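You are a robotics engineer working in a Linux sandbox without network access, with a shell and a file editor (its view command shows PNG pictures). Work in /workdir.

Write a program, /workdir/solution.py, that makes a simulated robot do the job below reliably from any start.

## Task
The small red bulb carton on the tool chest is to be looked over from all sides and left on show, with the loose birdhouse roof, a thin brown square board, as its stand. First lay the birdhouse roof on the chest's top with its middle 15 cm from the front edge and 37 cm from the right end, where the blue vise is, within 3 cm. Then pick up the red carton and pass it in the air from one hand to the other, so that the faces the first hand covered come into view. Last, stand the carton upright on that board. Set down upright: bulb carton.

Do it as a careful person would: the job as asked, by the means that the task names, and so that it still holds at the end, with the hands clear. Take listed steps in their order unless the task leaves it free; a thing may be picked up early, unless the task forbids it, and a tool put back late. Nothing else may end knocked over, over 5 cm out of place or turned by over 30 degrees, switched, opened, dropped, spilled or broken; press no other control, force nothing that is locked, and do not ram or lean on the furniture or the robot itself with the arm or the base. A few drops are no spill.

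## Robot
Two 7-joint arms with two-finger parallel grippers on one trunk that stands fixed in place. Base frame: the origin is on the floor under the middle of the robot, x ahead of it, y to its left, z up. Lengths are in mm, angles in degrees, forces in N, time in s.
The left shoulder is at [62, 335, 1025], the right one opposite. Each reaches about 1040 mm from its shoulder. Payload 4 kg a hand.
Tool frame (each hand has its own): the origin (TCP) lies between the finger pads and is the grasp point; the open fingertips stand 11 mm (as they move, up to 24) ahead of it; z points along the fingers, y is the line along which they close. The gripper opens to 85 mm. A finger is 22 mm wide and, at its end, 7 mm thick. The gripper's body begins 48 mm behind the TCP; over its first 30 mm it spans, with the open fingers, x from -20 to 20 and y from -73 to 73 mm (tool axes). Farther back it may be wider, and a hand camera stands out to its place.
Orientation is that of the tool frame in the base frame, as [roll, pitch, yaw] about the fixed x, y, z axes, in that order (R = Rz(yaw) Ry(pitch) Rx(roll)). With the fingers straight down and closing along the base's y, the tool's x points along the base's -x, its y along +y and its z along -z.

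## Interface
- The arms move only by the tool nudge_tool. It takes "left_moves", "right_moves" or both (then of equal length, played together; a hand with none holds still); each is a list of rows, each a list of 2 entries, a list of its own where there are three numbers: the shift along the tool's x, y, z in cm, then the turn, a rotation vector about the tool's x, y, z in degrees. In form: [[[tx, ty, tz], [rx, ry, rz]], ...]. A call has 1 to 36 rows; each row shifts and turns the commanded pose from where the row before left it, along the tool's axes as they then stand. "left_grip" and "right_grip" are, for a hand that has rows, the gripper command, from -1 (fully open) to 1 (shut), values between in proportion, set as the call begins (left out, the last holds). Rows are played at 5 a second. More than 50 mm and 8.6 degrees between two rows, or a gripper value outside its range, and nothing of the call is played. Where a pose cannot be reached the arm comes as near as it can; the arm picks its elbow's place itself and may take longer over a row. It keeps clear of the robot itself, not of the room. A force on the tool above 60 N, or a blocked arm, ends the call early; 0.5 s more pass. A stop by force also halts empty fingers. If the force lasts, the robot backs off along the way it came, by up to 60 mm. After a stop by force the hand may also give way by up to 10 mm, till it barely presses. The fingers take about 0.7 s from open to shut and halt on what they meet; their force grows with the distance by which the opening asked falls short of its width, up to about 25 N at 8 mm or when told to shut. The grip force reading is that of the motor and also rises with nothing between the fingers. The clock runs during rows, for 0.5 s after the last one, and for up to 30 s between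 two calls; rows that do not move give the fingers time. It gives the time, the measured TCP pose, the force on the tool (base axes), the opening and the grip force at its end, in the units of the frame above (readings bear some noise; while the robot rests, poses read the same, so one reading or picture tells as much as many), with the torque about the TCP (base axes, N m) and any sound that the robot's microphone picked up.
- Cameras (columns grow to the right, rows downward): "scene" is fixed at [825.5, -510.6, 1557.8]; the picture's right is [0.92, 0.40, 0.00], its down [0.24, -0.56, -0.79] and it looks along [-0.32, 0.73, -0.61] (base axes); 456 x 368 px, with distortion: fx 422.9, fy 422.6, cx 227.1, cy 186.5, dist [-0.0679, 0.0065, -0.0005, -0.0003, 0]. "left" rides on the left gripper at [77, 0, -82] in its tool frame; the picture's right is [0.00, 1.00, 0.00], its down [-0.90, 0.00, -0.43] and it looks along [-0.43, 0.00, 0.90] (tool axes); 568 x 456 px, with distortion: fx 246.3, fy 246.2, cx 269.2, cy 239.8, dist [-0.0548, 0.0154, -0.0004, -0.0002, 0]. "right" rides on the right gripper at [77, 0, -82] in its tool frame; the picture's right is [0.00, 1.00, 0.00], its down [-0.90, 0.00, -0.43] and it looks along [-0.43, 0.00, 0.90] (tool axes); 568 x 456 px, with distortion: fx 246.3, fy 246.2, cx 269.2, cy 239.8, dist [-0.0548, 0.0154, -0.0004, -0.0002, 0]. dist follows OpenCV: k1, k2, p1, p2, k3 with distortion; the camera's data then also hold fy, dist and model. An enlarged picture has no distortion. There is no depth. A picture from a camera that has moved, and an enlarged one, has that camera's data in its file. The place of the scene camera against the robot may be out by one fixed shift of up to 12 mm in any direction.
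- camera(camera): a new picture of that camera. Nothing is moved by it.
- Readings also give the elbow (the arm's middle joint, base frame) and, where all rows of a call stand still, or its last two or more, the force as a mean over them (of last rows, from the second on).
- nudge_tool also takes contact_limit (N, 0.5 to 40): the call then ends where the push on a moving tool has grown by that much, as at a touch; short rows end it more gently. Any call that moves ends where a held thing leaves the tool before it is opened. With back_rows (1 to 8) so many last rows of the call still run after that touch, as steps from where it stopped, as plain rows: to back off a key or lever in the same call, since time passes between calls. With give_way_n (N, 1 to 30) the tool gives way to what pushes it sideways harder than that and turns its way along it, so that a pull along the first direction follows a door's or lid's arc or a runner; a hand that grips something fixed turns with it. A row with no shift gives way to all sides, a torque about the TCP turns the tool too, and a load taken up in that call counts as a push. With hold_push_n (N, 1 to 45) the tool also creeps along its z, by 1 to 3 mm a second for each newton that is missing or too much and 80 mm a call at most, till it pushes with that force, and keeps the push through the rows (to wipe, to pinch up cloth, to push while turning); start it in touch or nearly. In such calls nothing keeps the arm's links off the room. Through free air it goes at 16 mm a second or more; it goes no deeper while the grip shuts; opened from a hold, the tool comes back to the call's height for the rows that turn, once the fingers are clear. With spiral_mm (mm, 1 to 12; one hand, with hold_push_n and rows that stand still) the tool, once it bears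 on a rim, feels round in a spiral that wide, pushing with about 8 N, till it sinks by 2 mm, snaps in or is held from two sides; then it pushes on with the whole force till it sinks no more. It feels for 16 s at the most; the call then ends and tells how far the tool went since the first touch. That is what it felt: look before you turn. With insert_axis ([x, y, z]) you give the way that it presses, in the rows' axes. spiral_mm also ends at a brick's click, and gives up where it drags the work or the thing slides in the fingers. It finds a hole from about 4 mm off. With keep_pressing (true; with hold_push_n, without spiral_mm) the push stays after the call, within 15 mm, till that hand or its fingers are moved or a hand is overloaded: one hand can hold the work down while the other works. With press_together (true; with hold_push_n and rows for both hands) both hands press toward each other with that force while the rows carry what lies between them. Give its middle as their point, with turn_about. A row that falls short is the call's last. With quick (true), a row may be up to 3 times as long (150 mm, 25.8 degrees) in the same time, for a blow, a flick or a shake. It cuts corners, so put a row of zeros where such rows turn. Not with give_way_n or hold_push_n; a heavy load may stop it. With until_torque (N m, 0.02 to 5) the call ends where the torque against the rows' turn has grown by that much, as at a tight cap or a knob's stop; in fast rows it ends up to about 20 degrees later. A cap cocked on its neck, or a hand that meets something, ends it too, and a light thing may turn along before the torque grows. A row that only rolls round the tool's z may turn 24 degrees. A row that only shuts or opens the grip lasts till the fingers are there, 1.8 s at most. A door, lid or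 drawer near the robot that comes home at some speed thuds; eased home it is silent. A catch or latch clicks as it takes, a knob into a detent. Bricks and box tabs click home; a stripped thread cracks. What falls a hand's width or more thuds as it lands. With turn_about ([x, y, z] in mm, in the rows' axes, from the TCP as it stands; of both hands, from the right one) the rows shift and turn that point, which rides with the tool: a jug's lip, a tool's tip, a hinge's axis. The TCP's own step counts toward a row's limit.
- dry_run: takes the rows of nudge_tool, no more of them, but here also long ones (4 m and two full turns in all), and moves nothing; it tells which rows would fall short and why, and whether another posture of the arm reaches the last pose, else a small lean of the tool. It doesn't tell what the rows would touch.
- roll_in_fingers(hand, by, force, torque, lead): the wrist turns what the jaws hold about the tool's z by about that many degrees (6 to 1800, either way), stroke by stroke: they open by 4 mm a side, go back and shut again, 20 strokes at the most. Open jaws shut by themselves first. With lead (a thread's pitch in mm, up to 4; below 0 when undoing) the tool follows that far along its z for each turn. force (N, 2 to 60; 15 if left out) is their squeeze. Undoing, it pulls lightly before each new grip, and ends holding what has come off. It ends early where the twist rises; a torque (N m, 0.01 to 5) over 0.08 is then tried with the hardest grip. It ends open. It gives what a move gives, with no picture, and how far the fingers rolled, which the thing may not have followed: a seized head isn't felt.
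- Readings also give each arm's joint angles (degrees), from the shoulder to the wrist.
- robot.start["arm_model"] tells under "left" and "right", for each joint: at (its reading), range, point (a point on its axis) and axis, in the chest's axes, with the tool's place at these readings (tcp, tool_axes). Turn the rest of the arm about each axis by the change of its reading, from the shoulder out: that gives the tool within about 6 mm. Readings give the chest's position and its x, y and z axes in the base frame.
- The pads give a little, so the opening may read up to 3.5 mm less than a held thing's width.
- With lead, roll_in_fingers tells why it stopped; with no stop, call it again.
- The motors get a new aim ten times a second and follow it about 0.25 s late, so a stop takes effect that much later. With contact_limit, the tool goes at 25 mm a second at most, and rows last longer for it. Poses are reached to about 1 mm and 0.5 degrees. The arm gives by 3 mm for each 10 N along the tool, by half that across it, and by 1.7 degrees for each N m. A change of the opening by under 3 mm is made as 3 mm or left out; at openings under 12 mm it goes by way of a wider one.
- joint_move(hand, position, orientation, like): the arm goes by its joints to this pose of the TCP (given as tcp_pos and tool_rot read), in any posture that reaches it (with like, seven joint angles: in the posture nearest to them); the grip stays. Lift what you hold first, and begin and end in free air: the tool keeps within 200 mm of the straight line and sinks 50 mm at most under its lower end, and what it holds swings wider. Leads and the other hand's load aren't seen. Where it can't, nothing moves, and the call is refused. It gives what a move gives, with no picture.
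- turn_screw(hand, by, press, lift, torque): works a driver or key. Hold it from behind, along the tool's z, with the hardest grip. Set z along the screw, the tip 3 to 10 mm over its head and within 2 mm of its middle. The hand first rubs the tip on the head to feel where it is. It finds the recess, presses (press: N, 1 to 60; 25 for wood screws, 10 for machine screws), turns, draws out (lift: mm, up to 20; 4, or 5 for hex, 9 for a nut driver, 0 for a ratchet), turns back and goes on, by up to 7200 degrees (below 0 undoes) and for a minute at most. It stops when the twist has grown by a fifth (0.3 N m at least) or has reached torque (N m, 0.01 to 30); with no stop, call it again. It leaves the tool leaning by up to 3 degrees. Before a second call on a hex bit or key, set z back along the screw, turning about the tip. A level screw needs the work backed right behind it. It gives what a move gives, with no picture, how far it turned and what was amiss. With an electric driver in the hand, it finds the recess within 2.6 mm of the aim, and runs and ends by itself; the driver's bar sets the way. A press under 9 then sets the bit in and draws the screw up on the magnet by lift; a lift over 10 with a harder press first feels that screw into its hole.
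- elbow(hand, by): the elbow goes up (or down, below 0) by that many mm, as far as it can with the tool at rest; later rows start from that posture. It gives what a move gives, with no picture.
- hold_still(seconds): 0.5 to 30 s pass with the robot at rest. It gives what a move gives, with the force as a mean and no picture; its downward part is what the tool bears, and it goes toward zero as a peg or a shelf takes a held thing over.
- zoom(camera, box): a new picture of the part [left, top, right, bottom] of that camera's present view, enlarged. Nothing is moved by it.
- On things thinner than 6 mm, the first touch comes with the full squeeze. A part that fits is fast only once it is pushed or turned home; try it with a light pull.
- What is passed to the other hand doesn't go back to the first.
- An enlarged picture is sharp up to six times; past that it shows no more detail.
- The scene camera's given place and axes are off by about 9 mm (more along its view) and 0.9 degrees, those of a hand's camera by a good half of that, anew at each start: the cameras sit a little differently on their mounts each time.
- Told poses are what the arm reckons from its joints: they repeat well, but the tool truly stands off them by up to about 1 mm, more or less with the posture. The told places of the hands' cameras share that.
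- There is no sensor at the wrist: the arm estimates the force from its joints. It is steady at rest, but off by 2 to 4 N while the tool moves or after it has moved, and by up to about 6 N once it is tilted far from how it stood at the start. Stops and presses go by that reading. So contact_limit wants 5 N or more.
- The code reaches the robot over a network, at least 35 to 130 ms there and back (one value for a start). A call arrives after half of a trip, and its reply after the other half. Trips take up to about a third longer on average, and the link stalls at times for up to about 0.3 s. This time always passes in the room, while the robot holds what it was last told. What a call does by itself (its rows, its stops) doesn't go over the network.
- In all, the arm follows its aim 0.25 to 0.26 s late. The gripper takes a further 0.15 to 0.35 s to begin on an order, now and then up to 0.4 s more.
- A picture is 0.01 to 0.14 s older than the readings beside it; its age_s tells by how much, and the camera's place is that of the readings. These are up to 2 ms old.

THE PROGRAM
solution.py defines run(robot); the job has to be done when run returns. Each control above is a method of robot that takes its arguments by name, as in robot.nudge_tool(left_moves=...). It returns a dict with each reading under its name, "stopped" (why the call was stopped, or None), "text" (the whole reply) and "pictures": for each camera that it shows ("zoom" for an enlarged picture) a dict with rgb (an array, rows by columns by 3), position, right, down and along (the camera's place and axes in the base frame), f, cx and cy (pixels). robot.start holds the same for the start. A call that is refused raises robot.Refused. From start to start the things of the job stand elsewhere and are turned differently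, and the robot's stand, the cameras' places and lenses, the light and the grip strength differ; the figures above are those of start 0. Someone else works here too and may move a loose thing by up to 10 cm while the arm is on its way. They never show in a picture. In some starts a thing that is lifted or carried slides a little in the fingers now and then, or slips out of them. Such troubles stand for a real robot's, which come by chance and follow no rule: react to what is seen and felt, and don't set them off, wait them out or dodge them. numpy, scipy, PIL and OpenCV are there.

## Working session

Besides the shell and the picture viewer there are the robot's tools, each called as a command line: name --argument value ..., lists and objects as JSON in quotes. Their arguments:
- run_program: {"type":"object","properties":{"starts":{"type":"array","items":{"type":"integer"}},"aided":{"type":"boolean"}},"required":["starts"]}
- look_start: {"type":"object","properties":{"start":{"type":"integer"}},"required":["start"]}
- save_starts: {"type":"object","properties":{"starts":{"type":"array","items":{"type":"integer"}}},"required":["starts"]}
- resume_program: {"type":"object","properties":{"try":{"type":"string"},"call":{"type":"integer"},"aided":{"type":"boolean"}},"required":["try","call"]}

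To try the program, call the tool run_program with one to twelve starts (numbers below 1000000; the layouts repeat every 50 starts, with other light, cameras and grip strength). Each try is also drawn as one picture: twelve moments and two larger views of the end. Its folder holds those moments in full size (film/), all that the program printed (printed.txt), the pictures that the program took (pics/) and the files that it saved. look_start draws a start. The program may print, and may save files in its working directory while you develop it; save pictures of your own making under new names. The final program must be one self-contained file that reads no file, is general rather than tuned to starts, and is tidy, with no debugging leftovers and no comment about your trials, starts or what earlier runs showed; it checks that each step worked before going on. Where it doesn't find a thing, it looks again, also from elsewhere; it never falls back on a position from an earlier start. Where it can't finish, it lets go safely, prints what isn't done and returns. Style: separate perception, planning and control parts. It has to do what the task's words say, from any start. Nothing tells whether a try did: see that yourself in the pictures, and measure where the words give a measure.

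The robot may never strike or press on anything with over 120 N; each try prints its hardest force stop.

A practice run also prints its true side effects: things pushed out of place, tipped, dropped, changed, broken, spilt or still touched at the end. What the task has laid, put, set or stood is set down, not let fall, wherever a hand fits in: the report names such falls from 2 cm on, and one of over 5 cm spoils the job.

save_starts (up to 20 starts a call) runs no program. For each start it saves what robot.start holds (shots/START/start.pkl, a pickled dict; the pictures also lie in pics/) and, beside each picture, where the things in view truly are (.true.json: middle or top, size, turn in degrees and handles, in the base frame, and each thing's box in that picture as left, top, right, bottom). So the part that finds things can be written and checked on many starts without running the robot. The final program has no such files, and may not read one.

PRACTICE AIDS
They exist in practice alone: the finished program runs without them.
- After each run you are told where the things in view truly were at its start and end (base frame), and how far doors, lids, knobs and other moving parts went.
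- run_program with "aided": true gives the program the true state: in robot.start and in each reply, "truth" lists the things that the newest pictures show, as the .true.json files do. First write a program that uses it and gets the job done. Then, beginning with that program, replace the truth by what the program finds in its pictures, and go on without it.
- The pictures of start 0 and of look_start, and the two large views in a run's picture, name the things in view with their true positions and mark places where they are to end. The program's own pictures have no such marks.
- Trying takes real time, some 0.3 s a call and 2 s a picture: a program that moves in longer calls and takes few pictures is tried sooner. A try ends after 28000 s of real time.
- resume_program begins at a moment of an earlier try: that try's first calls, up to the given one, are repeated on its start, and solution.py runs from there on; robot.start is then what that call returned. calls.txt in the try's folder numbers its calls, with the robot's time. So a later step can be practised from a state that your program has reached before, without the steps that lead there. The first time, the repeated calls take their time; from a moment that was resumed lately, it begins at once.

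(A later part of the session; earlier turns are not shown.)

View /workdir/pics/t.png

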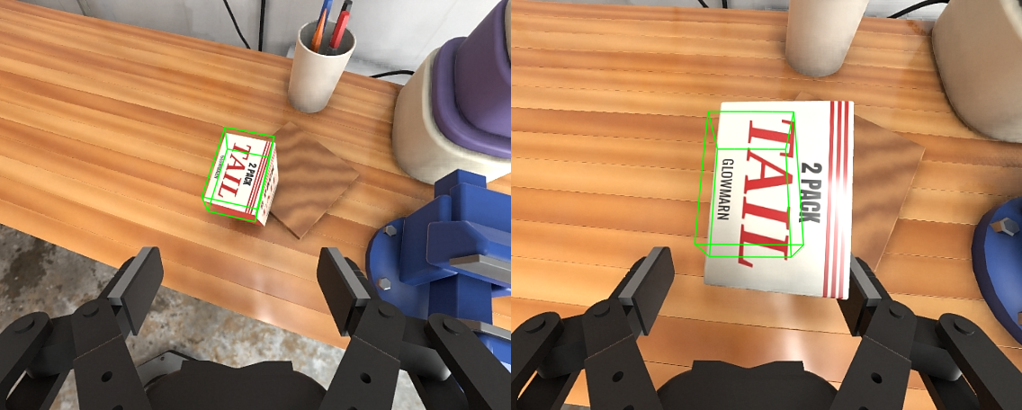

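```bash
cd /workdir; wc -l src/*.py; cat src/1_head.py; cat src/2_perception.py
```

```text
  140 src/1_head.py
  486 src/2_perception.py
  221 src/3_planning.py
  156 src/4_control.py
  282 src/5_job.py
   70 src/9_dev.py
   25 src/devhook.py
   30 src/devtip.py
 1410 total
"""Lay the birdhouse roof in its place, pass the bulb carton from hand to hand, stand it on the roof.

Lengths are in mm, angles in degrees and poses in the base frame, unless said otherwise.
The parts, in order: geometry, perception, planning, control and the job itself.
"""
import itertools
from dataclasses import dataclass

import cv2
import numpy as np
from scipy.spatial.transform import Rotation

# The things. The carton's axes run across its printed face, from its front to its back, and up.
BOARD_SIDE = 140.0
BOARD_THICKNESS = 11.0
CARTON_SIZE = np.array([70.0, 50.0, 110.0])
CARTON_HALF = CARTON_SIZE / 2
CHEST_DEPTH = 470.0

# The board's place on the chest's top.
GOAL_FROM_FRONT = 150.0
GOAL_FROM_RIGHT = 380.0

# The robot.
SHOULDER = {"left": np.array([62.0, 335.0, 1025.0]), "right": np.array([62.0, -335.0, 1025.0])}
WRIST_BEHIND_TCP = 310.0
FULL_OPENING = 85.0
FINGERTIP_AHEAD = 11.0
FINGER_HALF_WIDTH = 11.0
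FINGER_THICKNESS = 7.0
CAMERA_PLACE = np.array([77.0, 0.0, -82.0])
CAMERA_PITCH = 25.45

UP = np.array([0.0, 0.0, 1.0])


class Unfinished(Exception):
    """The job cannot be carried on; the message says why."""


class Setback(Exception):
    """A step went wrong and can be tried again; the message says how."""


# ---------------------------------------------------------------------------------------------
# Geometry
# ---------------------------------------------------------------------------------------------

@dataclass
class Pose:
    """A position and a rotation matrix whose columns are the frame's axes."""
    p: np.ndarray
    R: np.ndarray

    def __matmul__(self, other):
        return Pose(self.p + self.R @ other.p, self.R @ other.R)

    def inverse(self):
        return Pose(-self.R.T @ self.p, self.R.T)

    def points(self, local):
        return local @ self.R.T + self.p

    def shifted(self, by):
        return Pose(self.p + by, self.R)

    def backed(self, by):
        """Drawn back along its own z."""
        return self.shifted(-by * self.R[:, 2])

    def gap(self, other):
        """Distance and angle to another pose."""
        return np.linalg.norm(other.p - self.p), np.linalg.norm(rotation_vector(self.R.T @ other.R))


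def rotation(vector):
    return Rotation.from_rotvec(vector, degrees=True).as_matrix()


def rotation_vector(matrix):
    return Rotation.from_matrix(matrix).as_rotvec(degrees=True)


def unit(vector):
    return vector / np.maximum(np.linalg.norm(vector, axis=-1, keepdims=True), 1e-9)


def heading(yaw):
    return np.array([np.cos(np.radians(yaw)), np.sin(np.radians(yaw)), 0.0])


def yaw_of(vector):
    return np.degrees(np.arctan2(vector[1], vector[0]))


def wrapped(angle, period=360.0):
    return (angle + period / 2) % period - period / 2


def tilt_of(pose):
    return np.degrees(np.arccos(np.clip(pose.R[2, 2], -1.0, 1.0)))


def half_height(carton):
    return np.abs(carton.R[2]) @ CARTON_HALF


def clearance(carton, height):
    """How far the carton's lowest corner is above a level."""
    return carton.p[2] - half_height(carton) - height


def tool_axes(yaw, lean):
    """Fingers leaning from straight down toward the heading yaw, with the camera on top."""
    return rotation([0, 0, yaw]) @ rotation([0, -lean, 0]) @ np.diag([1.0, -1.0, -1.0])


@dataclass
class ChestTop:
    """The chest's top: its front right corner and the heading from its front to its back."""
    corner: np.ndarray
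    yaw: float

    @property
    def height(self):
        return self.corner[2]

    def point(self, from_front, from_right, above=0.0):
        return self.corner + rotation([0, 0, self.yaw]) @ [from_front, from_right, above]

    def local(self, points):
        """Distances from the front edge and from the right end, and the height above the top."""
        return (points - self.corner) @ rotation([0, 0, self.yaw])

    def covers(self, points, margin=0.0):
        local = self.local(points)
        return ((local[..., 0] > margin) & (local[..., 0] < CHEST_DEPTH - margin)
                & (local[..., 1] > margin))


# ---------------------------------------------------------------------------------------------
# Perception
# ---------------------------------------------------------------------------------------------

NOMINAL_MOUNT = Pose(CAMERA_PLACE, rotation([0, -CAMERA_PITCH, 0]) @ rotation([0, 0, 90]))
WOOD_COLOUR = np.array([210.0, 141.0, 86.0])


def ramp(values, low, high):
    return np.clip((values - low) / (high - low), 0.0, 1.0)


def wood_mask(rgb):
    red, green, blue = np.moveaxis(cv2.GaussianBlur(rgb, (0, 0), 0.8), -1, 0)
    return ((red > 70) & (blue < 0.68 * red) & (green > 0.47 * red) & (green < 0.87 * red)
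            & (red - 2 * green + blue < 0.24 * red))


class View:
    """A picture, balanced on the wood's colour, with its camera and maps of what it shows."""

    def __init__(self, picture, camera):
        self.camera = camera
        self.focal = np.array([picture["f"], picture.get("fy", picture["f"])])
        self.centre = np.array([picture["cx"], picture["cy"]])
        self.dist = np.asarray(picture.get("dist", np.zeros(5)), float)
        rgb = np.asarray(picture["rgb"], np.float32)
        wood = wood_mask(rgb)
        if wood.mean() > 0.03:
            gain = WOOD_COLOUR / np.median(rgb[wood], axis=0)
            level = gain[0]
            rgb = rgb * (level * np.clip(gain / level, 0.85, 1.18) ** 0.5).astype(np.float32)
        self.rgb = rgb
        self.wood = wood_mask(rgb).astype(np.float32)
        red, green, blue = np.moveaxis(cv2.GaussianBlur(rgb, (0, 0), 0.6) + 1, -1, 0)
        self.lit = ramp(red, 75, 115)
        self.red = (ramp((red - 2 * green + blue) / red, 0.12, 0.48) * ramp(red, 50, 80)
                    * ramp(1 - blue / red, 0.0, 0.15))
        # Paper in shadow takes on much of the wood's colour.
        self.paper = ramp(blue / red, 0.47, np.clip(0.0037 * red, 0.58, 0.82)) * self.lit
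        self.carton = np.minimum(self.red + self.paper, 1.0)
        self.dark = (1 - self.lit) * (1 - self.red)

    def project(self, points):
        """Pixels of points; those behind the camera land far outside the picture."""
        local = (points - self.camera.p) @ self.camera.R
        depth = np.maximum(local[..., 2], 1e-3)
        x, y = np.clip(local[..., 0] / depth, -3, 3), np.clip(local[..., 1] / depth, -3, 3)
        k1, k2, p1, p2, k3 = self.dist
        r2 = x * x + y * y
        radial = 1 + r2 * (k1 + r2 * (k2 + r2 * k3))
        u = x * radial + 2 * p1 * x * y + p2 * (r2 + 2 * x * x)
        v = y * radial + p1 * (r2 + 2 * y * y) + 2 * p2 * x * y
        return np.stack([u, v], -1) * self.focal + self.centre

    def on_level(self, pixels, height):
        """Where the pixels' rays meet a level plane."""
        plain = ((np.asarray(pixels, float) - self.centre) / self.focal).reshape(-1, 1, 2)
        plain = cv2.undistortPoints(plain, np.eye(3), self.dist)[:, 0]
        rays = np.column_stack([plain, np.ones(len(plain))]) @ self.camera.R.T
        return self.camera.p + rays * ((height - self.camera.p[2]) / np.minimum(rays[:, 2:], -1e-3))

    def inside(self, pixels):
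        rows, columns = self.wood.shape
        return np.all((pixels > 1) & (pixels < [columns - 2, rows - 2]), axis=-1)

    @staticmethod
    def sample(image, pixels):
        """The image's values at a two-dimensional array of pixels, zero outside it."""
        return cv2.remap(image, pixels.astype(np.float32), None, cv2.INTER_LINEAR)

    def level_grid(self, xs, ys, height):
        """Pixels of a level grid, with x down its rows and y along its columns."""
        x, y = np.meshgrid(xs, ys, indexing="ij")
        return self.project(np.stack([x, y, np.full_like(x, height)], -1))


# Fitting a model's edges to a picture

@dataclass
class Edges:
    """Points on a model's edges, a way across each edge, and the map that falls along that way."""
    points: np.ndarray
    along: np.ndarray
    across: np.ndarray
    maps: np.ndarray

    @staticmethod
    def of(segments, spacing):
        """From segments given as (start, end, across, index of the map)."""
        rows = []
        for start, end, across, map_index in segments:
            start, end = np.asarray(start, float), np.asarray(end, float)
            count = max(2, round(np.linalg.norm(end - start) / spacing))
            rows += [(start + (end - start) * (i + 0.5) / count, unit(end - start), across, map_index)
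                     for i in range(count)]
        return Edges(*(np.array(column) for column in zip(*rows)))


def find_edges(view, maps, edges, pose, reach, avoid):
    """For each edge point: its pixel, its normal, how far off the fall lies, and if there is one."""
    pixels = view.project(pose.points(edges.points))
    normals = unit(view.project(pose.points(edges.points + edges.along)) - pixels) @ [[0, 1], [-1, 0]]
    across = view.project(pose.points(edges.points + edges.across)) - pixels
    normals *= np.sign(np.sum(normals * across, axis=1, keepdims=True))
    steps = np.arange(-reach - 2, reach + 2.1, 0.5)
    lines = pixels[:, None] + steps[:, None] * normals[:, None]
    rows = np.arange(len(pixels))
    profiles = np.array([view.sample(image, lines) for image in maps])[edges.maps, rows]
    falls, steps = profiles[:, :-6] - profiles[:, 6:], steps[3:-3]
    best = np.argmax(falls * (1 - 0.3 * np.abs(steps) / reach), axis=1)
    peak = falls[rows, best]
    weights = np.maximum(falls - peak[:, None] / 2, 0) * (np.abs(steps - steps[best, None]) <= 2)
    offsets = weights @ steps / np.maximum(weights.sum(axis=1), 1e-9)
    found = (peak > 0.25) & view.inside(pixels + offsets[:, None] * normals)
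    if avoid is not None:
        around = pixels[:, None] + (offsets[:, None] + [-2.0, 2.5])[..., None] * normals[:, None]
        found &= view.sample(avoid, around).max(axis=1) < 0.5
    return pixels, normals, offsets, found


def fit_edges(view, maps, edges_at, guess, spread, reaches, avoid=None):
    """Move a model from a guess until its edges lie on the picture's.

    spread tells how far it may shift along and turn about each of its own axes.
    Returns the pose and the share of the edge points that then lie on an edge.
    """
    def posed(change):
        return guess @ Pose(change[:3], rotation(change[3:]))

    change = np.zeros(6)
    stiffness = np.diag(1 / np.asarray(spread, float) ** 2)
    for reach in reaches:
        edges = edges_at(posed(change))
        pixels, normals, offsets, found = find_edges(view, maps, edges, posed(change), reach, avoid)
        moved = [view.project(posed(change + 0.1 * step).points(edges.points)) for step in np.eye(6)]
        slopes = np.column_stack([np.sum((m - pixels) * normals, axis=1) / 0.1 for m in moved])
        step = np.zeros(6)
        for scale in (reach, reach / 2, reach / 4, reach / 4):
            misses = offsets - slopes @ step
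            weighted = slopes.T * (0.3 * found / (1 + (misses / max(scale, 0.7)) ** 2) ** 2)
            step = np.linalg.solve(weighted @ slopes + stiffness, weighted @ offsets - stiffness @ change)
        change += step
    return posed(change), np.mean(found & (np.abs(offsets - slopes @ step) < 1.5))


# The hand camera's mount

def finger_outline():
    """The outline of the open fingers' pads as the hand's camera sees it, in the tool frame."""
    inner, outer = FULL_OPENING / 2 + 0.6, FULL_OPENING / 2 + FINGER_THICKNESS
    side, tip = FINGER_HALF_WIDTH, FINGERTIP_AHEAD
    segments = []
    for sign in (1, -1):
        segments += [([-side, sign * inner, tip - 6], [-side, sign * inner, tip - 33], [1, 0, 0], 0),
                     ([5 - side, sign * inner, tip], [side - 5, sign * inner, tip], [0, 0, -1], 0),
                     ([side, sign * (inner + 2), tip], [side, sign * (outer - 1), tip], [0, 0, -1], 0),
                     ([side, sign * outer, tip - 1], [side, sign * outer, tip - 7], [0, -sign, 0], 0)]
    return Edges.of(segments, spacing=1.0)


def find_mount(picture):
    """The camera's pose in the tool frame, from its picture of the open fingers over wood."""
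    view = View(picture, NOMINAL_MOUNT)
    backdrop = cv2.GaussianBlur(2 * view.rgb[..., 0] - view.rgb[..., 2], (0, 0), 0.6) / 250
    outline = finger_outline()
    fits = [fit_edges(view, [backdrop], lambda _: outline, Pose(np.array([x, y, 0.0]), np.eye(3)),
                      [8, 8, 8, 0.05, 0.05, 0.3], (12, 8, 5, 3, 2, 2))
            for x, y in ((0, 0), (5, 4), (5, -4), (-5, 4), (-5, -4))]
    fingers, share = max(fits, key=lambda fit: fit[1])
    return fingers.inverse() @ NOMINAL_MOUNT if share > 0.7 else None


# The chest's top

def find_top_height(first, second):
    """The height at which the wood's grain coincides in two views, or None."""
    lens = (first.camera.p + second.camera.p) / 2
    xs, ys = lens[0] + np.arange(-50.0, 500.0, 4.0), lens[1] + np.arange(-200.0, 500.0, 6.0)
    grains = []
    for view in (first, second):
        green = np.log(view.rgb[..., 1] + 5)
        grain = cv2.GaussianBlur(green, (0, 0), 1.0) - cv2.GaussianBlur(green, (0, 0), 4.0)
        grains.append(np.clip(grain, -0.1, 0.1) * cv2.erode(view.wood, np.ones((9, 9))))

    def likeness(height):
        a, b = (view.sample(grain, view.level_grid(xs, ys, height))
                for view, grain in zip((first, second), grains))
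        both = (a != 0) & (b != 0)
        return np.corrcoef(a[both], b[both])[0, 1] if both.sum() > 1500 else 0.0

    rough = max(lens[2] - np.arange(250.0, 600.0, 4.0), key=likeness)
    height = max(rough + np.arange(-4.0, 4.0, 0.5), key=likeness)
    return height if likeness(height) > 0.5 else None


def outermost_line(along, across, slopes):
    """The lowest well-supported line across = offset + slope * along: (offset, slope) or None."""
    best = None
    for slope in slopes:
        offsets = across - slope * along
        near = np.abs(offsets[:, None] - offsets) < 2.5
        below = np.sum(offsets < offsets[:, None] - 6, axis=1)
        merit = near.sum(axis=1) - 2 * below
        if len(merit) and (best is None or merit.max() > best[0]):
            best = merit.max(), near[np.argmax(merit)]
    if best is None or best[1].sum() < 25:
        return None
    slope, offset = np.polyfit(along[best[1]], across[best[1]], 1)
    return offset, slope


def find_top(view, height):
    """The front edge and the right end of the wood seen from above them, or None."""
    x0, y0 = view.camera.p[:2]
    xs, ys = np.arange(-250.0, 450.0, 2.0), np.arange(-350.0, 450.0, 2.0)
    pixels = view.level_grid(x0 + xs, y0 + ys, height)
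    wood = (view.sample(view.wood, pixels) > 0.5).astype(np.uint8)
    wood = cv2.morphologyEx(wood, cv2.MORPH_OPEN, np.ones((5, 5)))
    _, labels, stats, _ = cv2.connectedComponentsWithStats(wood)
    wood = (wood > 0) & (stats[labels, cv2.CC_STAT_AREA] > 600)
    seen = view.inside(pixels)

    def border(mask, visible, across, along):
        first, lanes = np.argmax(mask, axis=0), np.arange(mask.shape[1])
        true = (first > 3) & visible[first - 3, lanes]
        return along[true], across[first[true]] - 1.0

    front = outermost_line(*border(wood, seen, xs, ys), np.arange(-0.3, 0.3, 0.005))
    if front is None:
        return None
    right = outermost_line(*border(wood.T, seen.T, ys, xs), [-front[1]])
    if right is None or abs(right[1] + front[1]) > 0.08:
        return None
    x, y = np.linalg.solve([[1, -front[1]], [-right[1], 1]], [front[0], right[0]])
    return ChestTop(np.array([x0 + x, y0 + y, height]), -np.degrees(np.arctan(front[1])))


# The board: the waves of its grain in cells of 10 mm, from dark (0) to light (9).

BOARD_GRAIN = """
    86477643256436 64374334664257 31473367642675 32563774226733 55635742257436
    87427525674247 74267438841365 52664267413752 34621574246533 46512762476267
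    76225622772576 52167312752753 20275103611642 44565104402633"""
SHADE_PER_STEP = 0.015
SHADE_OF_TOP = 13


def board_shade(view):
    """A map in which the top's grain all but cancels and the board stands out darker."""
    red, blue = np.log(view.rgb[..., 0] + 3), np.log(view.rgb[..., 2] + 3)
    return cv2.GaussianBlur(red - 0.45 * blue, (0, 0), 0.6)


def relief(shade, valid, cell):
    """The shade less its surroundings' mean, so that shadows and glare drop out."""
    def blurred(image):
        return cv2.GaussianBlur(image, (0, 0), 12.0 / cell)
    return np.clip(shade - blurred(shade * valid) / np.maximum(blurred(valid), 1e-3), -0.045, 0.045) * valid


def board_pattern(yaw, cell, rim):
    """The relief of the board at this yaw and of a rim of the top around it, and their extent."""
    grain = np.array([[int(digit) for digit in row] for row in BOARD_GRAIN.split()], np.float32)
    steps = np.arange(-120.0, 120.1, cell)
    local = np.stack(np.meshgrid(steps, steps, indexing="ij"), -1) @ rotation([0, 0, yaw])[:2, :2]
    cells = ((local[..., ::-1] / BOARD_SIDE + 0.5) * len(grain) - 0.5).astype(np.float32)
    shade = cv2.remap(grain, cells, None, cv2.INTER_CUBIC, borderMode=cv2.BORDER_REPLICATE)
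    beyond = np.abs(local).max(axis=-1) - BOARD_SIDE / 2
    shade = (shade + (SHADE_OF_TOP - shade) * ramp(beyond, -2, 4)).astype(np.float32) * SHADE_PER_STEP
    extent = (beyond < rim).astype(np.float32)
    return relief(shade, np.ones_like(shade), cell) * extent, extent


def find_board(view, top, near=None):
    """The pose of the middle of the board's upper face, or None.

    With near, it is only sought close to that pose. A part of it may be hidden.
    """
    shade, usable = board_shade(view), cv2.erode(view.wood, np.ones((3, 3)))

    def best_match(centre, span, cell, yaws, rim):
        steps = np.arange(-span - 120.0, span + 120.1, cell)
        pixels = view.level_grid(centre[0] + steps, centre[1] + steps, centre[2])
        valid = (view.sample(usable, pixels) > 0.99).astype(np.float32)
        seen = relief(view.sample(shade, pixels), valid, cell)
        matches = []
        for yaw in yaws:
            pattern, extent = board_pattern(yaw, cell, rim)
            power = np.maximum(cv2.matchTemplate(valid, pattern ** 2, cv2.TM_CCORR), np.sum(pattern ** 2) / 2)
            energy = np.maximum(cv2.matchTemplate(seen ** 2, extent, cv2.TM_CCORR), 0.5 * power)
            likeness = cv2.matchTemplate(seen, pattern, cv2.TM_CCORR) / np.sqrt(energy * power)
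            _, score, _, (column, row) = cv2.minMaxLoc(likeness)
            matches.append((score, centre + [row * cell - span, column * cell - span, 0], yaw))
        return max(matches, key=lambda match: match[0])

    if near is None:
        middle = top.point(CHEST_DEPTH / 2, top.local(view.camera.p)[1], BOARD_THICKNESS)
        _, middle, yaw = best_match(middle, 480, 4.0, np.arange(0, 360, 6), rim=15)
    else:
        middle, yaw = near.p, yaw_of(near.R[:, 0])
    score, middle, yaw = best_match(middle, 18, 1.5, yaw + np.arange(-6, 6.1, 1.5), rim=-3)
    DEBUG['board'] = score
    return Pose(middle, rotation([0, 0, yaw])) if score > 0.58 else None


# The carton: its sides and bottom are plain red. Its top, front and back are white with print,
# the front and back with red bars near the top.

BARS_BAND = (37.0, 51.0)
BARS_REDNESS, TOP_REDNESS = 0.45, 0.15
PLAIN_BANDS = ((-55.0, -22.0), (3.0, 33.0))
FACES = [(axis, sign) for axis in range(3) for sign in (1, -1)]
IS_RED = [axis == 0 or (axis, sign) == (2, -1) for axis, sign in FACES]
CARTON_MAP, RED_MAP, BARS_MAP = range(3)


def faces_seen(view, positions, rotations):
    """For each pose and face: the cosine of the angle at which the camera sees it."""
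    lens = np.einsum("nij,ni->nj", rotations, view.camera.p - positions)
    normals = np.array([sign * np.eye(3)[axis] for axis, sign in FACES])
    return np.sum(unit(lens[:, None] - normals * CARTON_HALF) * normals, axis=-1)


def face_borders():
    """Each border of each face: the face, the one beyond, the border's ends and the way out."""
    for (face, (axis, sign)), (beyond, (other, way)) in itertools.permutations(enumerate(FACES), 2):
        if axis != other:
            out, run = way * np.eye(3)[other], np.eye(3)[3 - axis - other] * (CARTON_HALF - 2)
            middle = (sign * np.eye(3)[axis] + out) * CARTON_HALF
            yield face, beyond, middle - run, middle + run, out


def carton_edges(view, pose):
    """The carton's edges that show in this view: outline, borders of the red faces, red bars."""
    facing = faces_seen(view, pose.p[None], pose.R[None])[0]
    segments = []
    for face, beyond, start, end, out in face_borders():
        if facing[face] > 0.05 and IS_RED[face]:
            if facing[beyond] <= 0.05 or not IS_RED[beyond]:
                segments.append((start, end, out, RED_MAP))
        elif facing[face] > 0.05 >= facing[beyond]:
            segments.append((start, end, out, CARTON_MAP))
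    for face, (axis, sign) in enumerate(FACES):
        if axis == 1 and facing[face] > 0.35:
            (low, high), x, y = BARS_BAND, CARTON_HALF[0], sign * CARTON_HALF[1]
            segments.append(([2 - x, y, low], [x - 2, y, low], -UP, BARS_MAP))
            segments += [([way * x, y, low + 1], [way * x, y, high - 1], [way, 0, 0], BARS_MAP)
                         for side, way in enumerate((1, -1)) if facing[side] <= 0.05]
    return Edges.of(segments, spacing=3.0)


def carton_probes():
    """Points on the faces with their share of red (NaN: unknown), and points just outside them."""
    on_faces, outside = [], []
    for face, (axis, sign) in enumerate(FACES):
        ticks = [[sign * half] if i == axis else np.arange(5.0, 2 * half, 10.0) - half
                 for i, half in enumerate(CARTON_HALF)]
        for point in itertools.product(*ticks):
            redness = 1.0 if IS_RED[face] else TOP_REDNESS if axis == 2 else np.nan
            if axis == 1 and BARS_BAND[0] < point[2] < BARS_BAND[1]:
                redness = BARS_REDNESS
            elif axis == 1 and any(low < point[2] < high for low, high in PLAIN_BANDS):
                redness = 0.0
            on_faces.append((point, face, redness))
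    for face, beyond, start, end, out in face_borders():
        outside += [(point + 6 * out, face, beyond) for point in np.linspace(start, end, 6)[1:-1]]
    return [np.array(column) for column in (*zip(*on_faces), *zip(*outside))]


CARTON_PROBES = carton_probes()


def carton_scores(view, top, poses):
    """How well each pose explains the picture, up to 1. What the dark fingers hide counts little."""
    points, faces, redness, ring, ring_faces, ring_beyond = CARTON_PROBES
    positions, rotations = np.array([pose.p for pose in poses]), np.array([pose.R for pose in poses])
    facing = np.maximum(faces_seen(view, positions, rotations), 0)
    blur = 2.5 * view.focal[0] / np.linalg.norm(positions.mean(axis=0) - view.camera.p)
    maps = cv2.GaussianBlur(np.dstack([view.carton, view.red, view.dark]), (0, 0), blur)

    points = points @ rotations.transpose(0, 2, 1) + positions[:, None]
    pixels = view.project(points)
    carton, red, dark = np.moveaxis(view.sample(maps, pixels), -1, 0)
    shown = (1 - dark) * view.inside(pixels)
    match = carton - np.nan_to_num(np.abs(red - redness * shown))
    weights = (facing[:, faces] * np.where(redness == BARS_REDNESS, 3.0, 1.0)
               / np.linalg.norm(points - view.camera.p, axis=-1) ** 3)
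    within = np.sum(weights * match, axis=1) / np.sum(weights * (0.8 * shown + 0.2), axis=1)

    ring = ring @ rotations.transpose(0, 2, 1) + positions[:, None]
    rays = ring - view.camera.p
    behind = view.camera.p + rays * (top.height - view.camera.p[2]) / np.minimum(rays[..., 2:], -1e-3)
    carton, red, _ = np.moveaxis(view.sample(maps, view.project(ring)), -1, 0)
    spill = np.where(top.covers(behind, 5), carton, red)
    weights = np.sqrt(facing[:, ring_faces]) * (facing[:, ring_beyond] == 0)
    return within - 0.7 * np.sum(weights * spill, axis=1) / weights.sum(axis=1)


def best_carton(view, top, poses, spread_at, likeliest=()):
    """Refine the likeliest poses and the most promising of the others: (merit, pose)."""
    scores = carton_scores(view, top, poses)
    guesses = list(likeliest)
    for index in np.argsort(-scores)[:80]:
        if len(guesses) < 5 and not any(max(poses[index].gap(other)) < 14 for other in guesses):
            guesses.append(poses[index])
    scale = view.focal[0] / np.linalg.norm(guesses[0].p - view.camera.p)
    bars = cv2.morphologyEx(view.red, cv2.MORPH_CLOSE, np.ones((2 * round(2.2 * scale) + 1,) * 2))
    reach = max(4.0, 6 * scale)
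    fits = []
    for guess in guesses:
        pose, share = fit_edges(view, (view.carton, view.red, bars), lambda at: carton_edges(view, at),
                                guess, spread_at(guess), (reach, reach, reach * 0.7, 4, 3, 2, 2), view.dark)
        DEBUG.setdefault('fits', []).append((float(round(carton_scores(view, top, [pose])[0], 2)), float(round(share, 2))))
        fits.append((carton_scores(view, top, [pose])[0] + 0.6 * share if share > 0.25 else 0.0, pose))
    return max(fits, key=lambda fit: fit[0])


STANCES = [(np.eye(3), 180), (rotation([90, 0, 0]), 360), (rotation([0, 90, 0]), 360)]


def red_spots(view, top):
    """Pixels in the middle of the largest red patches above the chest's top."""
    patches = cv2.dilate((view.red > 0.35).astype(np.uint8), np.ones((9, 9)))
    _, _, stats, middles = cv2.connectedComponentsWithStats(patches)
    order = 1 + np.argsort(-stats[1:, cv2.CC_STAT_AREA])
    return [middles[i] for i in order if stats[i, cv2.CC_STAT_AREA] > 200
            and top.covers(view.on_level(middles[i], top.height + 60)[0], -40)][:3]


def resting_spread(pose, tilt=0.3):
    upward = np.abs(pose.R[2])
    return np.r_[15 - 7 * upward, tilt + 15 * upward]


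def leaning_carton(view, top, level):
    """The best fit, less a handicap, for a carton near a level pose but up on the board's edge."""
    poses = [Pose(level.p + [x, y, 0], rotation([0, 0, turn]) @ rotation(9 * heading(yaw)) @ level.R)
             for x in (-10, 0, 10) for y in (-10, 0, 10) for turn in (-12, 0, 12) for yaw in range(0, 360, 45)]
    poses = [pose.shifted(-clearance(pose, top.height) * UP) for pose in poses]
    merit, pose = best_carton(view, top, poses, lambda pose: resting_spread(pose, tilt=5.0))
    return merit - 0.1, pose


def find_resting_carton(view, top, near=None):
    """The pose of the carton standing or lying on the top or on the board, or None.

    With near, it is only sought close to that pose, and a weaker likeness will do.
    """
    steps = np.arange(-48.0, 49.0, 12.0)
    fits = [(0.0, None)]
    if near is not None:
        poses = [Pose(near.p + [x, y, 0], rotation([0, 0, yaw]) @ near.R)
                 for x in steps[2:-2] for y in steps[2:-2] for yaw in (-15, 0, 15)]
        fits.append(best_carton(view, top, poses, resting_spread, [near]))
    for spot in red_spots(view, top) if near is None else ():
        for stance, turns in STANCES:
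            half = np.abs(stance[2]) @ CARTON_HALF
            middle = view.on_level(spot, top.height + 1.4 * half)[0] - 0.4 * half * UP
            rotations = [rotation([0, 0, yaw]) @ stance for yaw in range(0, turns, 15)]
            poses = [Pose(middle + [x, y, 0], R) for x in steps for y in steps for R in rotations]
            fits.append(best_carton(view, top, poses, resting_spread))
    DEBUG['level'] = max(merit for merit, _ in fits)
    if all(merit < 1.15 for merit, _ in fits):
        fits += [leaning_carton(view, top, pose) for merit, pose in fits if merit > 0.6]
    merit, pose = max(fits, key=lambda fit: fit[0])
    DEBUG['merit'] = merit
    if merit < (0.85 if near is None else 0.68) or not top.covers(pose.p):
        return None
    return pose.shifted(max(-clearance(pose, top.height), 0) * UP)


def find_held_carton(view, top, expected, closing):
    """The pose of the carton that may have slid or turned between jaws, or None.

    closing is the carton's axis along which the jaws close.
    """
    pinched, sideways = np.eye(3)[closing], np.eye(3)[1 - closing]
    poses = [expected @ Pose(side * sideways + lift * UP, rotation(turn * pinched))
             for side in range(-18, 19, 6) for lift in range(-48, 13, 6) for turn in range(-24, 25, 8)]
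    spread = np.r_[10 - 7 * pinched, 1.5 + 10 * pinched]
    merit, pose = best_carton(view, top, poses, lambda _: spread, [expected])
    DEBUG['merit'] = merit
    return pose if merit > 0.85 else None
```

```bash
cd /workdir; cat src/3_planning.py; cat src/4_control.py
```

```text
# ---------------------------------------------------------------------------------------------
# Planning
# ---------------------------------------------------------------------------------------------

WRIST_REACH = 705.0
CARRY_HEIGHT = 45.0
BITE = 22.0
LOW_LEAN, MOST_LEAN = 78.0, 82.0
HIGH_GRIP, LOW_GRIP = 37.0, -8.0

# Joint angles with the wrist bent down, for work from above, and bent up, for level fingers.
HIGH_POSTURE = [0, 0, 0, 90, 0, 50, 0]
LOW_POSTURE = [25, 10, 0, 125, 0, -40, 0]


@dataclass
class Grasp:
    """A tool pose at the carton, and the carton's axis along which the jaws close."""
    tool: Pose
    closing: int

    @property
    def width(self):
        return CARTON_SIZE[self.closing]


def bearing(side, point):
    return yaw_of(point - SHOULDER[side])


def leaning(side, point, yaw, least):
    """The tool at a point, leaning just enough to bring the wrist within the arm's reach."""
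    for lean in np.arange(least, MOST_LEAN, 5):
        pose = Pose(point, tool_axes(yaw, lean))
        if np.linalg.norm(pose.backed(WRIST_BEHIND_TCP).p - SHOULDER[side]) < WRIST_REACH:
            break
    return pose


def raised(side, pose, top):
    """The pose drawn up and in toward the shoulder, till it is above everything on the top."""
    rise = max(top.height + 260 - pose.p[2], 0)
    return pose.shifted(rise * (UP - 0.6 * heading(bearing(side, pose.p))))


def first_lookouts(side):
    """Poses well above the chest, with the fingers in front of its top in the camera's view."""
    y = {"left": 380.0, "right": -80.0}[side]
    places = [np.array([650.0 + ahead, y + aside, 1230.0])
              for ahead, aside in ((0, 0), (0, 130), (80, -100), (-60, 60), (120, 100))]
    return [leaning(side, place, 0.6 * bearing(side, place), 55) for place in places]


def corner_lookouts():
    """Poses from which the right camera looks straight down near the top's front right corner."""
    return [Pose(np.array([x, y, 1220.0]), tool_axes(0, 25))
            for x, y in ((560, -380), (640, -450), (500, -480), (600, -280), (560, -580))]


def sweep_lookouts(side, top):
    """Poses from which a hand's camera covers its share of the top, the likeliest part first."""
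    lanes = {"left": (830, 600, 1050), "right": (450, 650, 300)}[side]
    places = [top.point(from_front, lane, 300) for from_front in (-20, 110) for lane in lanes]
    return [leaning(side, place, 0.5 * bearing(side, place), 40) for place in places]


def board_lookout(board):
    axes = board_press(board).R
    return Pose(board.p - 90 * heading(yaw_of(axes[:, 2])) + 100 * UP, axes)


def fingertips_on(point, axes):
    """The tool pose at which the lower edges of the fingertips rest on either side of a point."""
    return Pose(point + axes @ [FINGER_HALF_WIDTH, 0, -FINGERTIP_AHEAD], axes)


def board_press(board):
    return fingertips_on(board.p, leaning("right", board.p + 35 * UP, 0.7 * bearing("right", board.p), 35).R)


def board_goal(top):
    return top.point(GOAL_FROM_FRONT, GOAL_FROM_RIGHT, BOARD_THICKNESS)


def waiting_pose(top):
    """Where the right hand waits for the carton, with the board in its view."""
    return Pose(board_goal(top) + [-110, -40, 190], tool_axes(20, 75))


def carton_lookout(side, carton):
    yaw = bearing(side, carton.p)
    return leaning(side, carton.p - 150 * heading(yaw) + 160 * UP, yaw, 45)


def last_lookouts(grasp):
    """Poses just short of a grasp: in line with it, and to either side of that line."""
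    return [grasp.tool @ Pose(np.array(offset, float), np.eye(3))
            for offset in ([0, 0, -60], [0, 70, -100], [0, -70, -100])]


def is_upright(carton):
    return tilt_of(carton) < 30


def side_grasp(carton, yaw, lean, height):
    """The grasp that comes at the carton's side nearest to yaw, this far above its middle."""
    own_yaw = wrapped(yaw - yaw_of(carton.R[:, 0]))
    quarters = round(own_yaw / 90)
    closing = 1 - quarters % 2
    inset = CARTON_HALF[1 - closing] - BITE
    local = Pose(height * UP - inset * heading(90 * quarters), tool_axes(90 * quarters, lean))
    return Grasp(carton @ local, closing)


def pick_grasp(side, carton):
    """The standing carton is taken near its top, which leaves room for a second hand below."""
    carton = Pose(carton.p, rotation([0, 0, yaw_of(carton.R[:, 0])]))
    for lean in range(45, 81, 5):
        grasp = side_grasp(carton, bearing(side, carton.p), lean, HIGH_GRIP)
        wrist = grasp.tool.backed(WRIST_BEHIND_TCP).p + CARRY_HEIGHT * UP
        if np.linalg.norm(wrist - SHOULDER[side]) < WRIST_REACH:
            break
    return grasp


def squared(carton_in_hand, closing):
    """Closing jaws centre the carton and turn its pinched faces square to them."""
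    normal = carton_in_hand.R[:, closing]
    turn = np.degrees(np.cross(normal, [0, np.sign(normal[1]), 0]))
    return Pose(carton_in_hand.p * [1, 0, 1], rotation(turn) @ carton_in_hand.R)


def carrying_pose(carton_in_hand, place, yaw):
    """The tool pose, heading about along yaw, that has the held carton upright at a place."""
    upright = Pose(place, np.eye(3)) @ carton_in_hand.inverse()
    turn = 90 * round(yaw_of(upright.R[:, 1]) / 90 + 1)
    return Pose(place, rotation([0, 0, yaw - turn])) @ carton_in_hand.inverse()


def meeting_place(top):
    """Where the carton's middle is as it changes hands: over the free top, left of the board."""
    return top.point(GOAL_FROM_FRONT + 30, GOAL_FROM_RIGHT + 220, CARRY_HEIGHT + CARTON_HALF[2])


def giving_pose(top, carton_in_hand):
    return carrying_pose(carton_in_hand, meeting_place(top), -45)


def taking_grasp(carton):
    """The right hand takes the two faces that the left leaves free, and lower down."""
    return side_grasp(carton, 45, LOW_LEAN, LOW_GRIP)


def standing_pose(carton_in_hand, base):
    """The right tool's pose that has the carton's bottom at base; the wrist stays off the top."""
    middle = base + CARTON_HALF[2] * UP
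    pose = carrying_pose(carton_in_hand, middle, 0)
    rise = np.degrees(np.arccos(-pose.R[2, 2])) - MOST_LEAN
    if rise > 0:
        axes = rotation([0, rise, 0]) @ pose.R
        pose = Pose(middle - axes @ carton_in_hand.p, axes)
    return pose


# Standing a fallen carton up again

def askew(side, carton):
    """By how much the lying carton's bottom end points past the arm's own direction."""
    return wrapped(yaw_of(-carton.R[:, 2]) - bearing(side, carton.p))


def free_spots(top):
    """Two places on the free top that both hands reach well, the one nearer to the board first."""
    return [top.point(120, GOAL_FROM_RIGHT + 190), top.point(130, GOAL_FROM_RIGHT + 290)]


def level_way(start, end, longest):
    way = (end - start) * [1, 1, 0]
    return unit(way) * min(np.linalg.norm(way), longest)


def twist_stroke(side, carton, top):
    """Fingertips pressed on the lying carton turn its bottom end away from the robot.

    It turns readily only while it slides, so it is drawn along as well.
    Returns the fingers' opening and the tool's first and last pose.
    """
    start = carton.p + half_height(carton) * UP
    end = start + level_way(start, max(free_spots(top), key=lambda spot: np.linalg.norm(spot - start)), 120)
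    turn = -np.clip(askew(side, carton.shifted(end - start)), -60, 60)
    yaw = bearing(side, (start + end) / 2)
    farthest = max(start, end, key=lambda point: np.linalg.norm(point - SHOULDER[side]))
    axes = leaning(side, farthest, yaw - turn / 2, 45).R
    spread = np.min((CARTON_HALF - 5) / (np.abs(axes[:, 1] @ carton.R) + 1e-6))
    opening = min(2 * spread - FINGER_THICKNESS, FULL_OPENING)
    return opening, fingertips_on(start, axes), fingertips_on(end, rotation(turn * UP) @ axes)


def lying_grasp(side, carton):
    """The grasp near the lying carton's top end, with the fingers leaning toward its bottom."""
    point = carton.p + (CARTON_HALF[2] - BITE) * carton.R[:, 2] + (half_height(carton) - 17) * UP
    tool = leaning(side, point, yaw_of(-carton.R[:, 2]), 45)
    return Grasp(tool, int(np.argmin(np.abs(carton.R[2, :2]))))


def righting_way(tool, carton_in_hand, top, roll):
    """Tool poses that stand the held, lying carton on end by rolling the hand over.

    Half a turn about the leaning fingers does it; a smaller roll is made up for by heading.
    """
    carton = tool @ carton_in_hand
    rolled = rotation(roll * tool.R[:, 2])
    axis = rolled @ carton.R[:, 2]
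    righting = unit(np.cross(axis, UP)) * np.degrees(np.arccos(np.clip(axis[2], -1, 1)))
    way = level_way(tool.p, free_spots(top)[0], 200)
    poses = []
    for share in np.linspace(0, 1, 7)[1:]:
        axes = rotation(share * righting) @ rotation(share * roll * tool.R[:, 2]) @ tool.R
        pose = Pose(tool.p + share * way, axes)
        poses.append(pose.shifted((CARRY_HEIGHT - clearance(pose @ carton_in_hand, top.height)) * UP))
    return poses
# ---------------------------------------------------------------------------------------------
# Control
# ---------------------------------------------------------------------------------------------

SQUEEZES = (4.5, 7.5)
ENOUGH_GRIP = 11.0
TOUCH_FORCE = 6.0
SLIDING_PUSH = 8.0
MOST_ROWS = 36
STILL_ROW = [[0, 0, 0], [0, 0, 0]]


def rows_between(start, end, step, turn):
    """Rows for a straight way, each of at most step mm and turn degrees."""
    spin = rotation_vector(start.R.T @ end.R)
    distance, angle = start.gap(end)
    count = int(max(distance / step, angle / turn)) + 1
    shift = (end.p - start.p) / count
    return [[(shift @ start.R @ rotation(spin * i / count) / 10).tolist(), (spin / count).tolist()]
            for i in range(count)]


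class Hand:
    """One arm with its gripper and its camera. Both hands share the newest readings."""

    def __init__(self, robot, side, readings):
        self.robot, self.side, self.readings = robot, side, readings
        self.mount = NOMINAL_MOUNT
        self.closing = None
        self.carton_in_hand = None

    @property
    def pose(self):
        axes = Rotation.from_euler("xyz", self.readings[self.side + "_tool_rot"], degrees=True)
        return Pose(np.array(self.readings[self.side + "_tcp_pos"], float), axes.as_matrix())

    @property
    def opening(self):
        return self.readings[self.side + "_opening"]

    @property
    def holding(self):
        return self.closing is not None and -4.0 < self.opening - CARTON_SIZE[self.closing] < 6.0

    @property
    def carton(self):
        return self.pose @ self.carton_in_hand

    @property
    def last_joint(self):
        return self.readings[self.side + "_joint angles"][-1]

    def _play(self, rows, **options):
        """Play rows; returns whether they were cut short."""
        for first in range(0, len(rows), MOST_ROWS):
            moves = {self.side + "_moves": rows[first:first + MOST_ROWS]}
            self.readings.update(self.robot.nudge_tool(**moves, **options))
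            if self.readings["stopped"]:
                return True
        return False

    def check_hold(self):
        if self.closing is not None and not self.holding:
            raise Setback(f"the carton is not in the {self.side} hand")

    def swing(self, target, posture):
        """Go to a pose in free air by the joints, into the posture nearest to the one given."""
        angles = Rotation.from_matrix(target.R).as_euler("xyz", degrees=True)
        self.readings.update(self.robot.joint_move(hand=self.side, position=target.p.tolist(),
                                                   orientation=angles.tolist(), like=posture))
        if self.readings["stopped"]:
            raise Unfinished(f"the {self.side} arm was stopped: {self.readings['stopped']}")

    def move(self, target, step=45.0, turn=8.0):
        """Go straight through free air, as near to the target as the arm can."""
        if max(self.pose.gap(target)) < 1:
            return
        stopped = self._play(rows_between(self.pose, target, step, turn))
        self.check_hold()
        if stopped:
            raise Setback(f"the {self.side} arm was stopped: {self.readings['stopped']}")

    def carry(self, target):
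        self.move(target, step=25.0, turn=6.0)
        self.check_at(target)

    def reach_in(self, target):
        """Line up behind a grasp and go the last stretch slowly, ready to stop at a touch."""
        self.move(target.backed(55))
        self._play(rows_between(self.pose, target, 10.0, 3.0), contact_limit=2 * TOUCH_FORCE)
        self.check_at(target)

    def check_at(self, target):
        distance, angle = self.pose.gap(target)
        if distance > 6 or angle > 3:
            raise Setback(f"the {self.side} hand fell short of its place")

    def feel_down(self, height):
        """Lower the tool till it meets something, which is expected at this TCP height.

        A stop higher up may be the force reading's drift; it counts once it repeats.
        """
        target = self.pose.shifted((height - 16 - self.pose.p[2]) * UP)
        last_stop = np.inf
        for _ in range(4):
            stopped = self._play(rows_between(self.pose, target, 3.0, 3.0), contact_limit=TOUCH_FORCE)
            self.check_hold()
            reached = self.pose.p[2]
            if not stopped or reached < height + 3 or last_stop - reached < 2:
                return stopped
            last_stop = reached
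        return False

    def slide(self, start, end):
        """Press the fingertips on a thing and draw it along; returns where they met it, or None."""
        self.move(start.shifted(25 * UP))
        touch = self.pose if self.feel_down(start.p[2]) else None
        if touch is not None:
            self._play(rows_between(touch, end.shifted((touch.p[2] - end.p[2]) * UP), 12.0, 4.0),
                       hold_push_n=SLIDING_PUSH, insert_axis=(-UP @ touch.R).tolist())
        self.move(self.pose.shifted(40 * UP))
        return touch

    def set_opening(self, opening):
        self._play([STILL_ROW] * 4, **{self.side + "_grip": float(1 - 2 * opening / FULL_OPENING)})

    def close_on(self, carton, closing):
        """Close in on the carton's faces, then squeeze just enough to carry it."""
        width = CARTON_SIZE[closing]
        self.set_opening(width + 4)
        if self.opening > width + 6.5:
            raise Setback(f"the {self.side} fingers met something before the carton's faces")
        for squeeze in SQUEEZES:
            self.set_opening(width - squeeze)
            if self.readings[self.side + "_grasp_force"] > ENOUGH_GRIP:
                break
        self.closing, self.carton_in_hand = closing, squared(self.pose.inverse() @ carton, closing)
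        self.check_hold()

    def release(self, opening=FULL_OPENING):
        self.closing = self.carton_in_hand = None
        for _ in range(3):
            if self.opening < opening - 2:
                self.set_opening(opening)

    def picture(self):
        self.readings.update(self.robot.hold_still(seconds=0.5))
        return self.robot.camera(camera=self.side)["pictures"][self.side]

    def view_of(self, picture):
        axes = np.column_stack([picture["right"], picture["down"], picture["along"]])
        told = Pose(np.array(picture["position"], float), axes)
        return View(picture, told @ NOMINAL_MOUNT.inverse() @ self.mount)

    def look(self):
        return self.view_of(self.picture())
```

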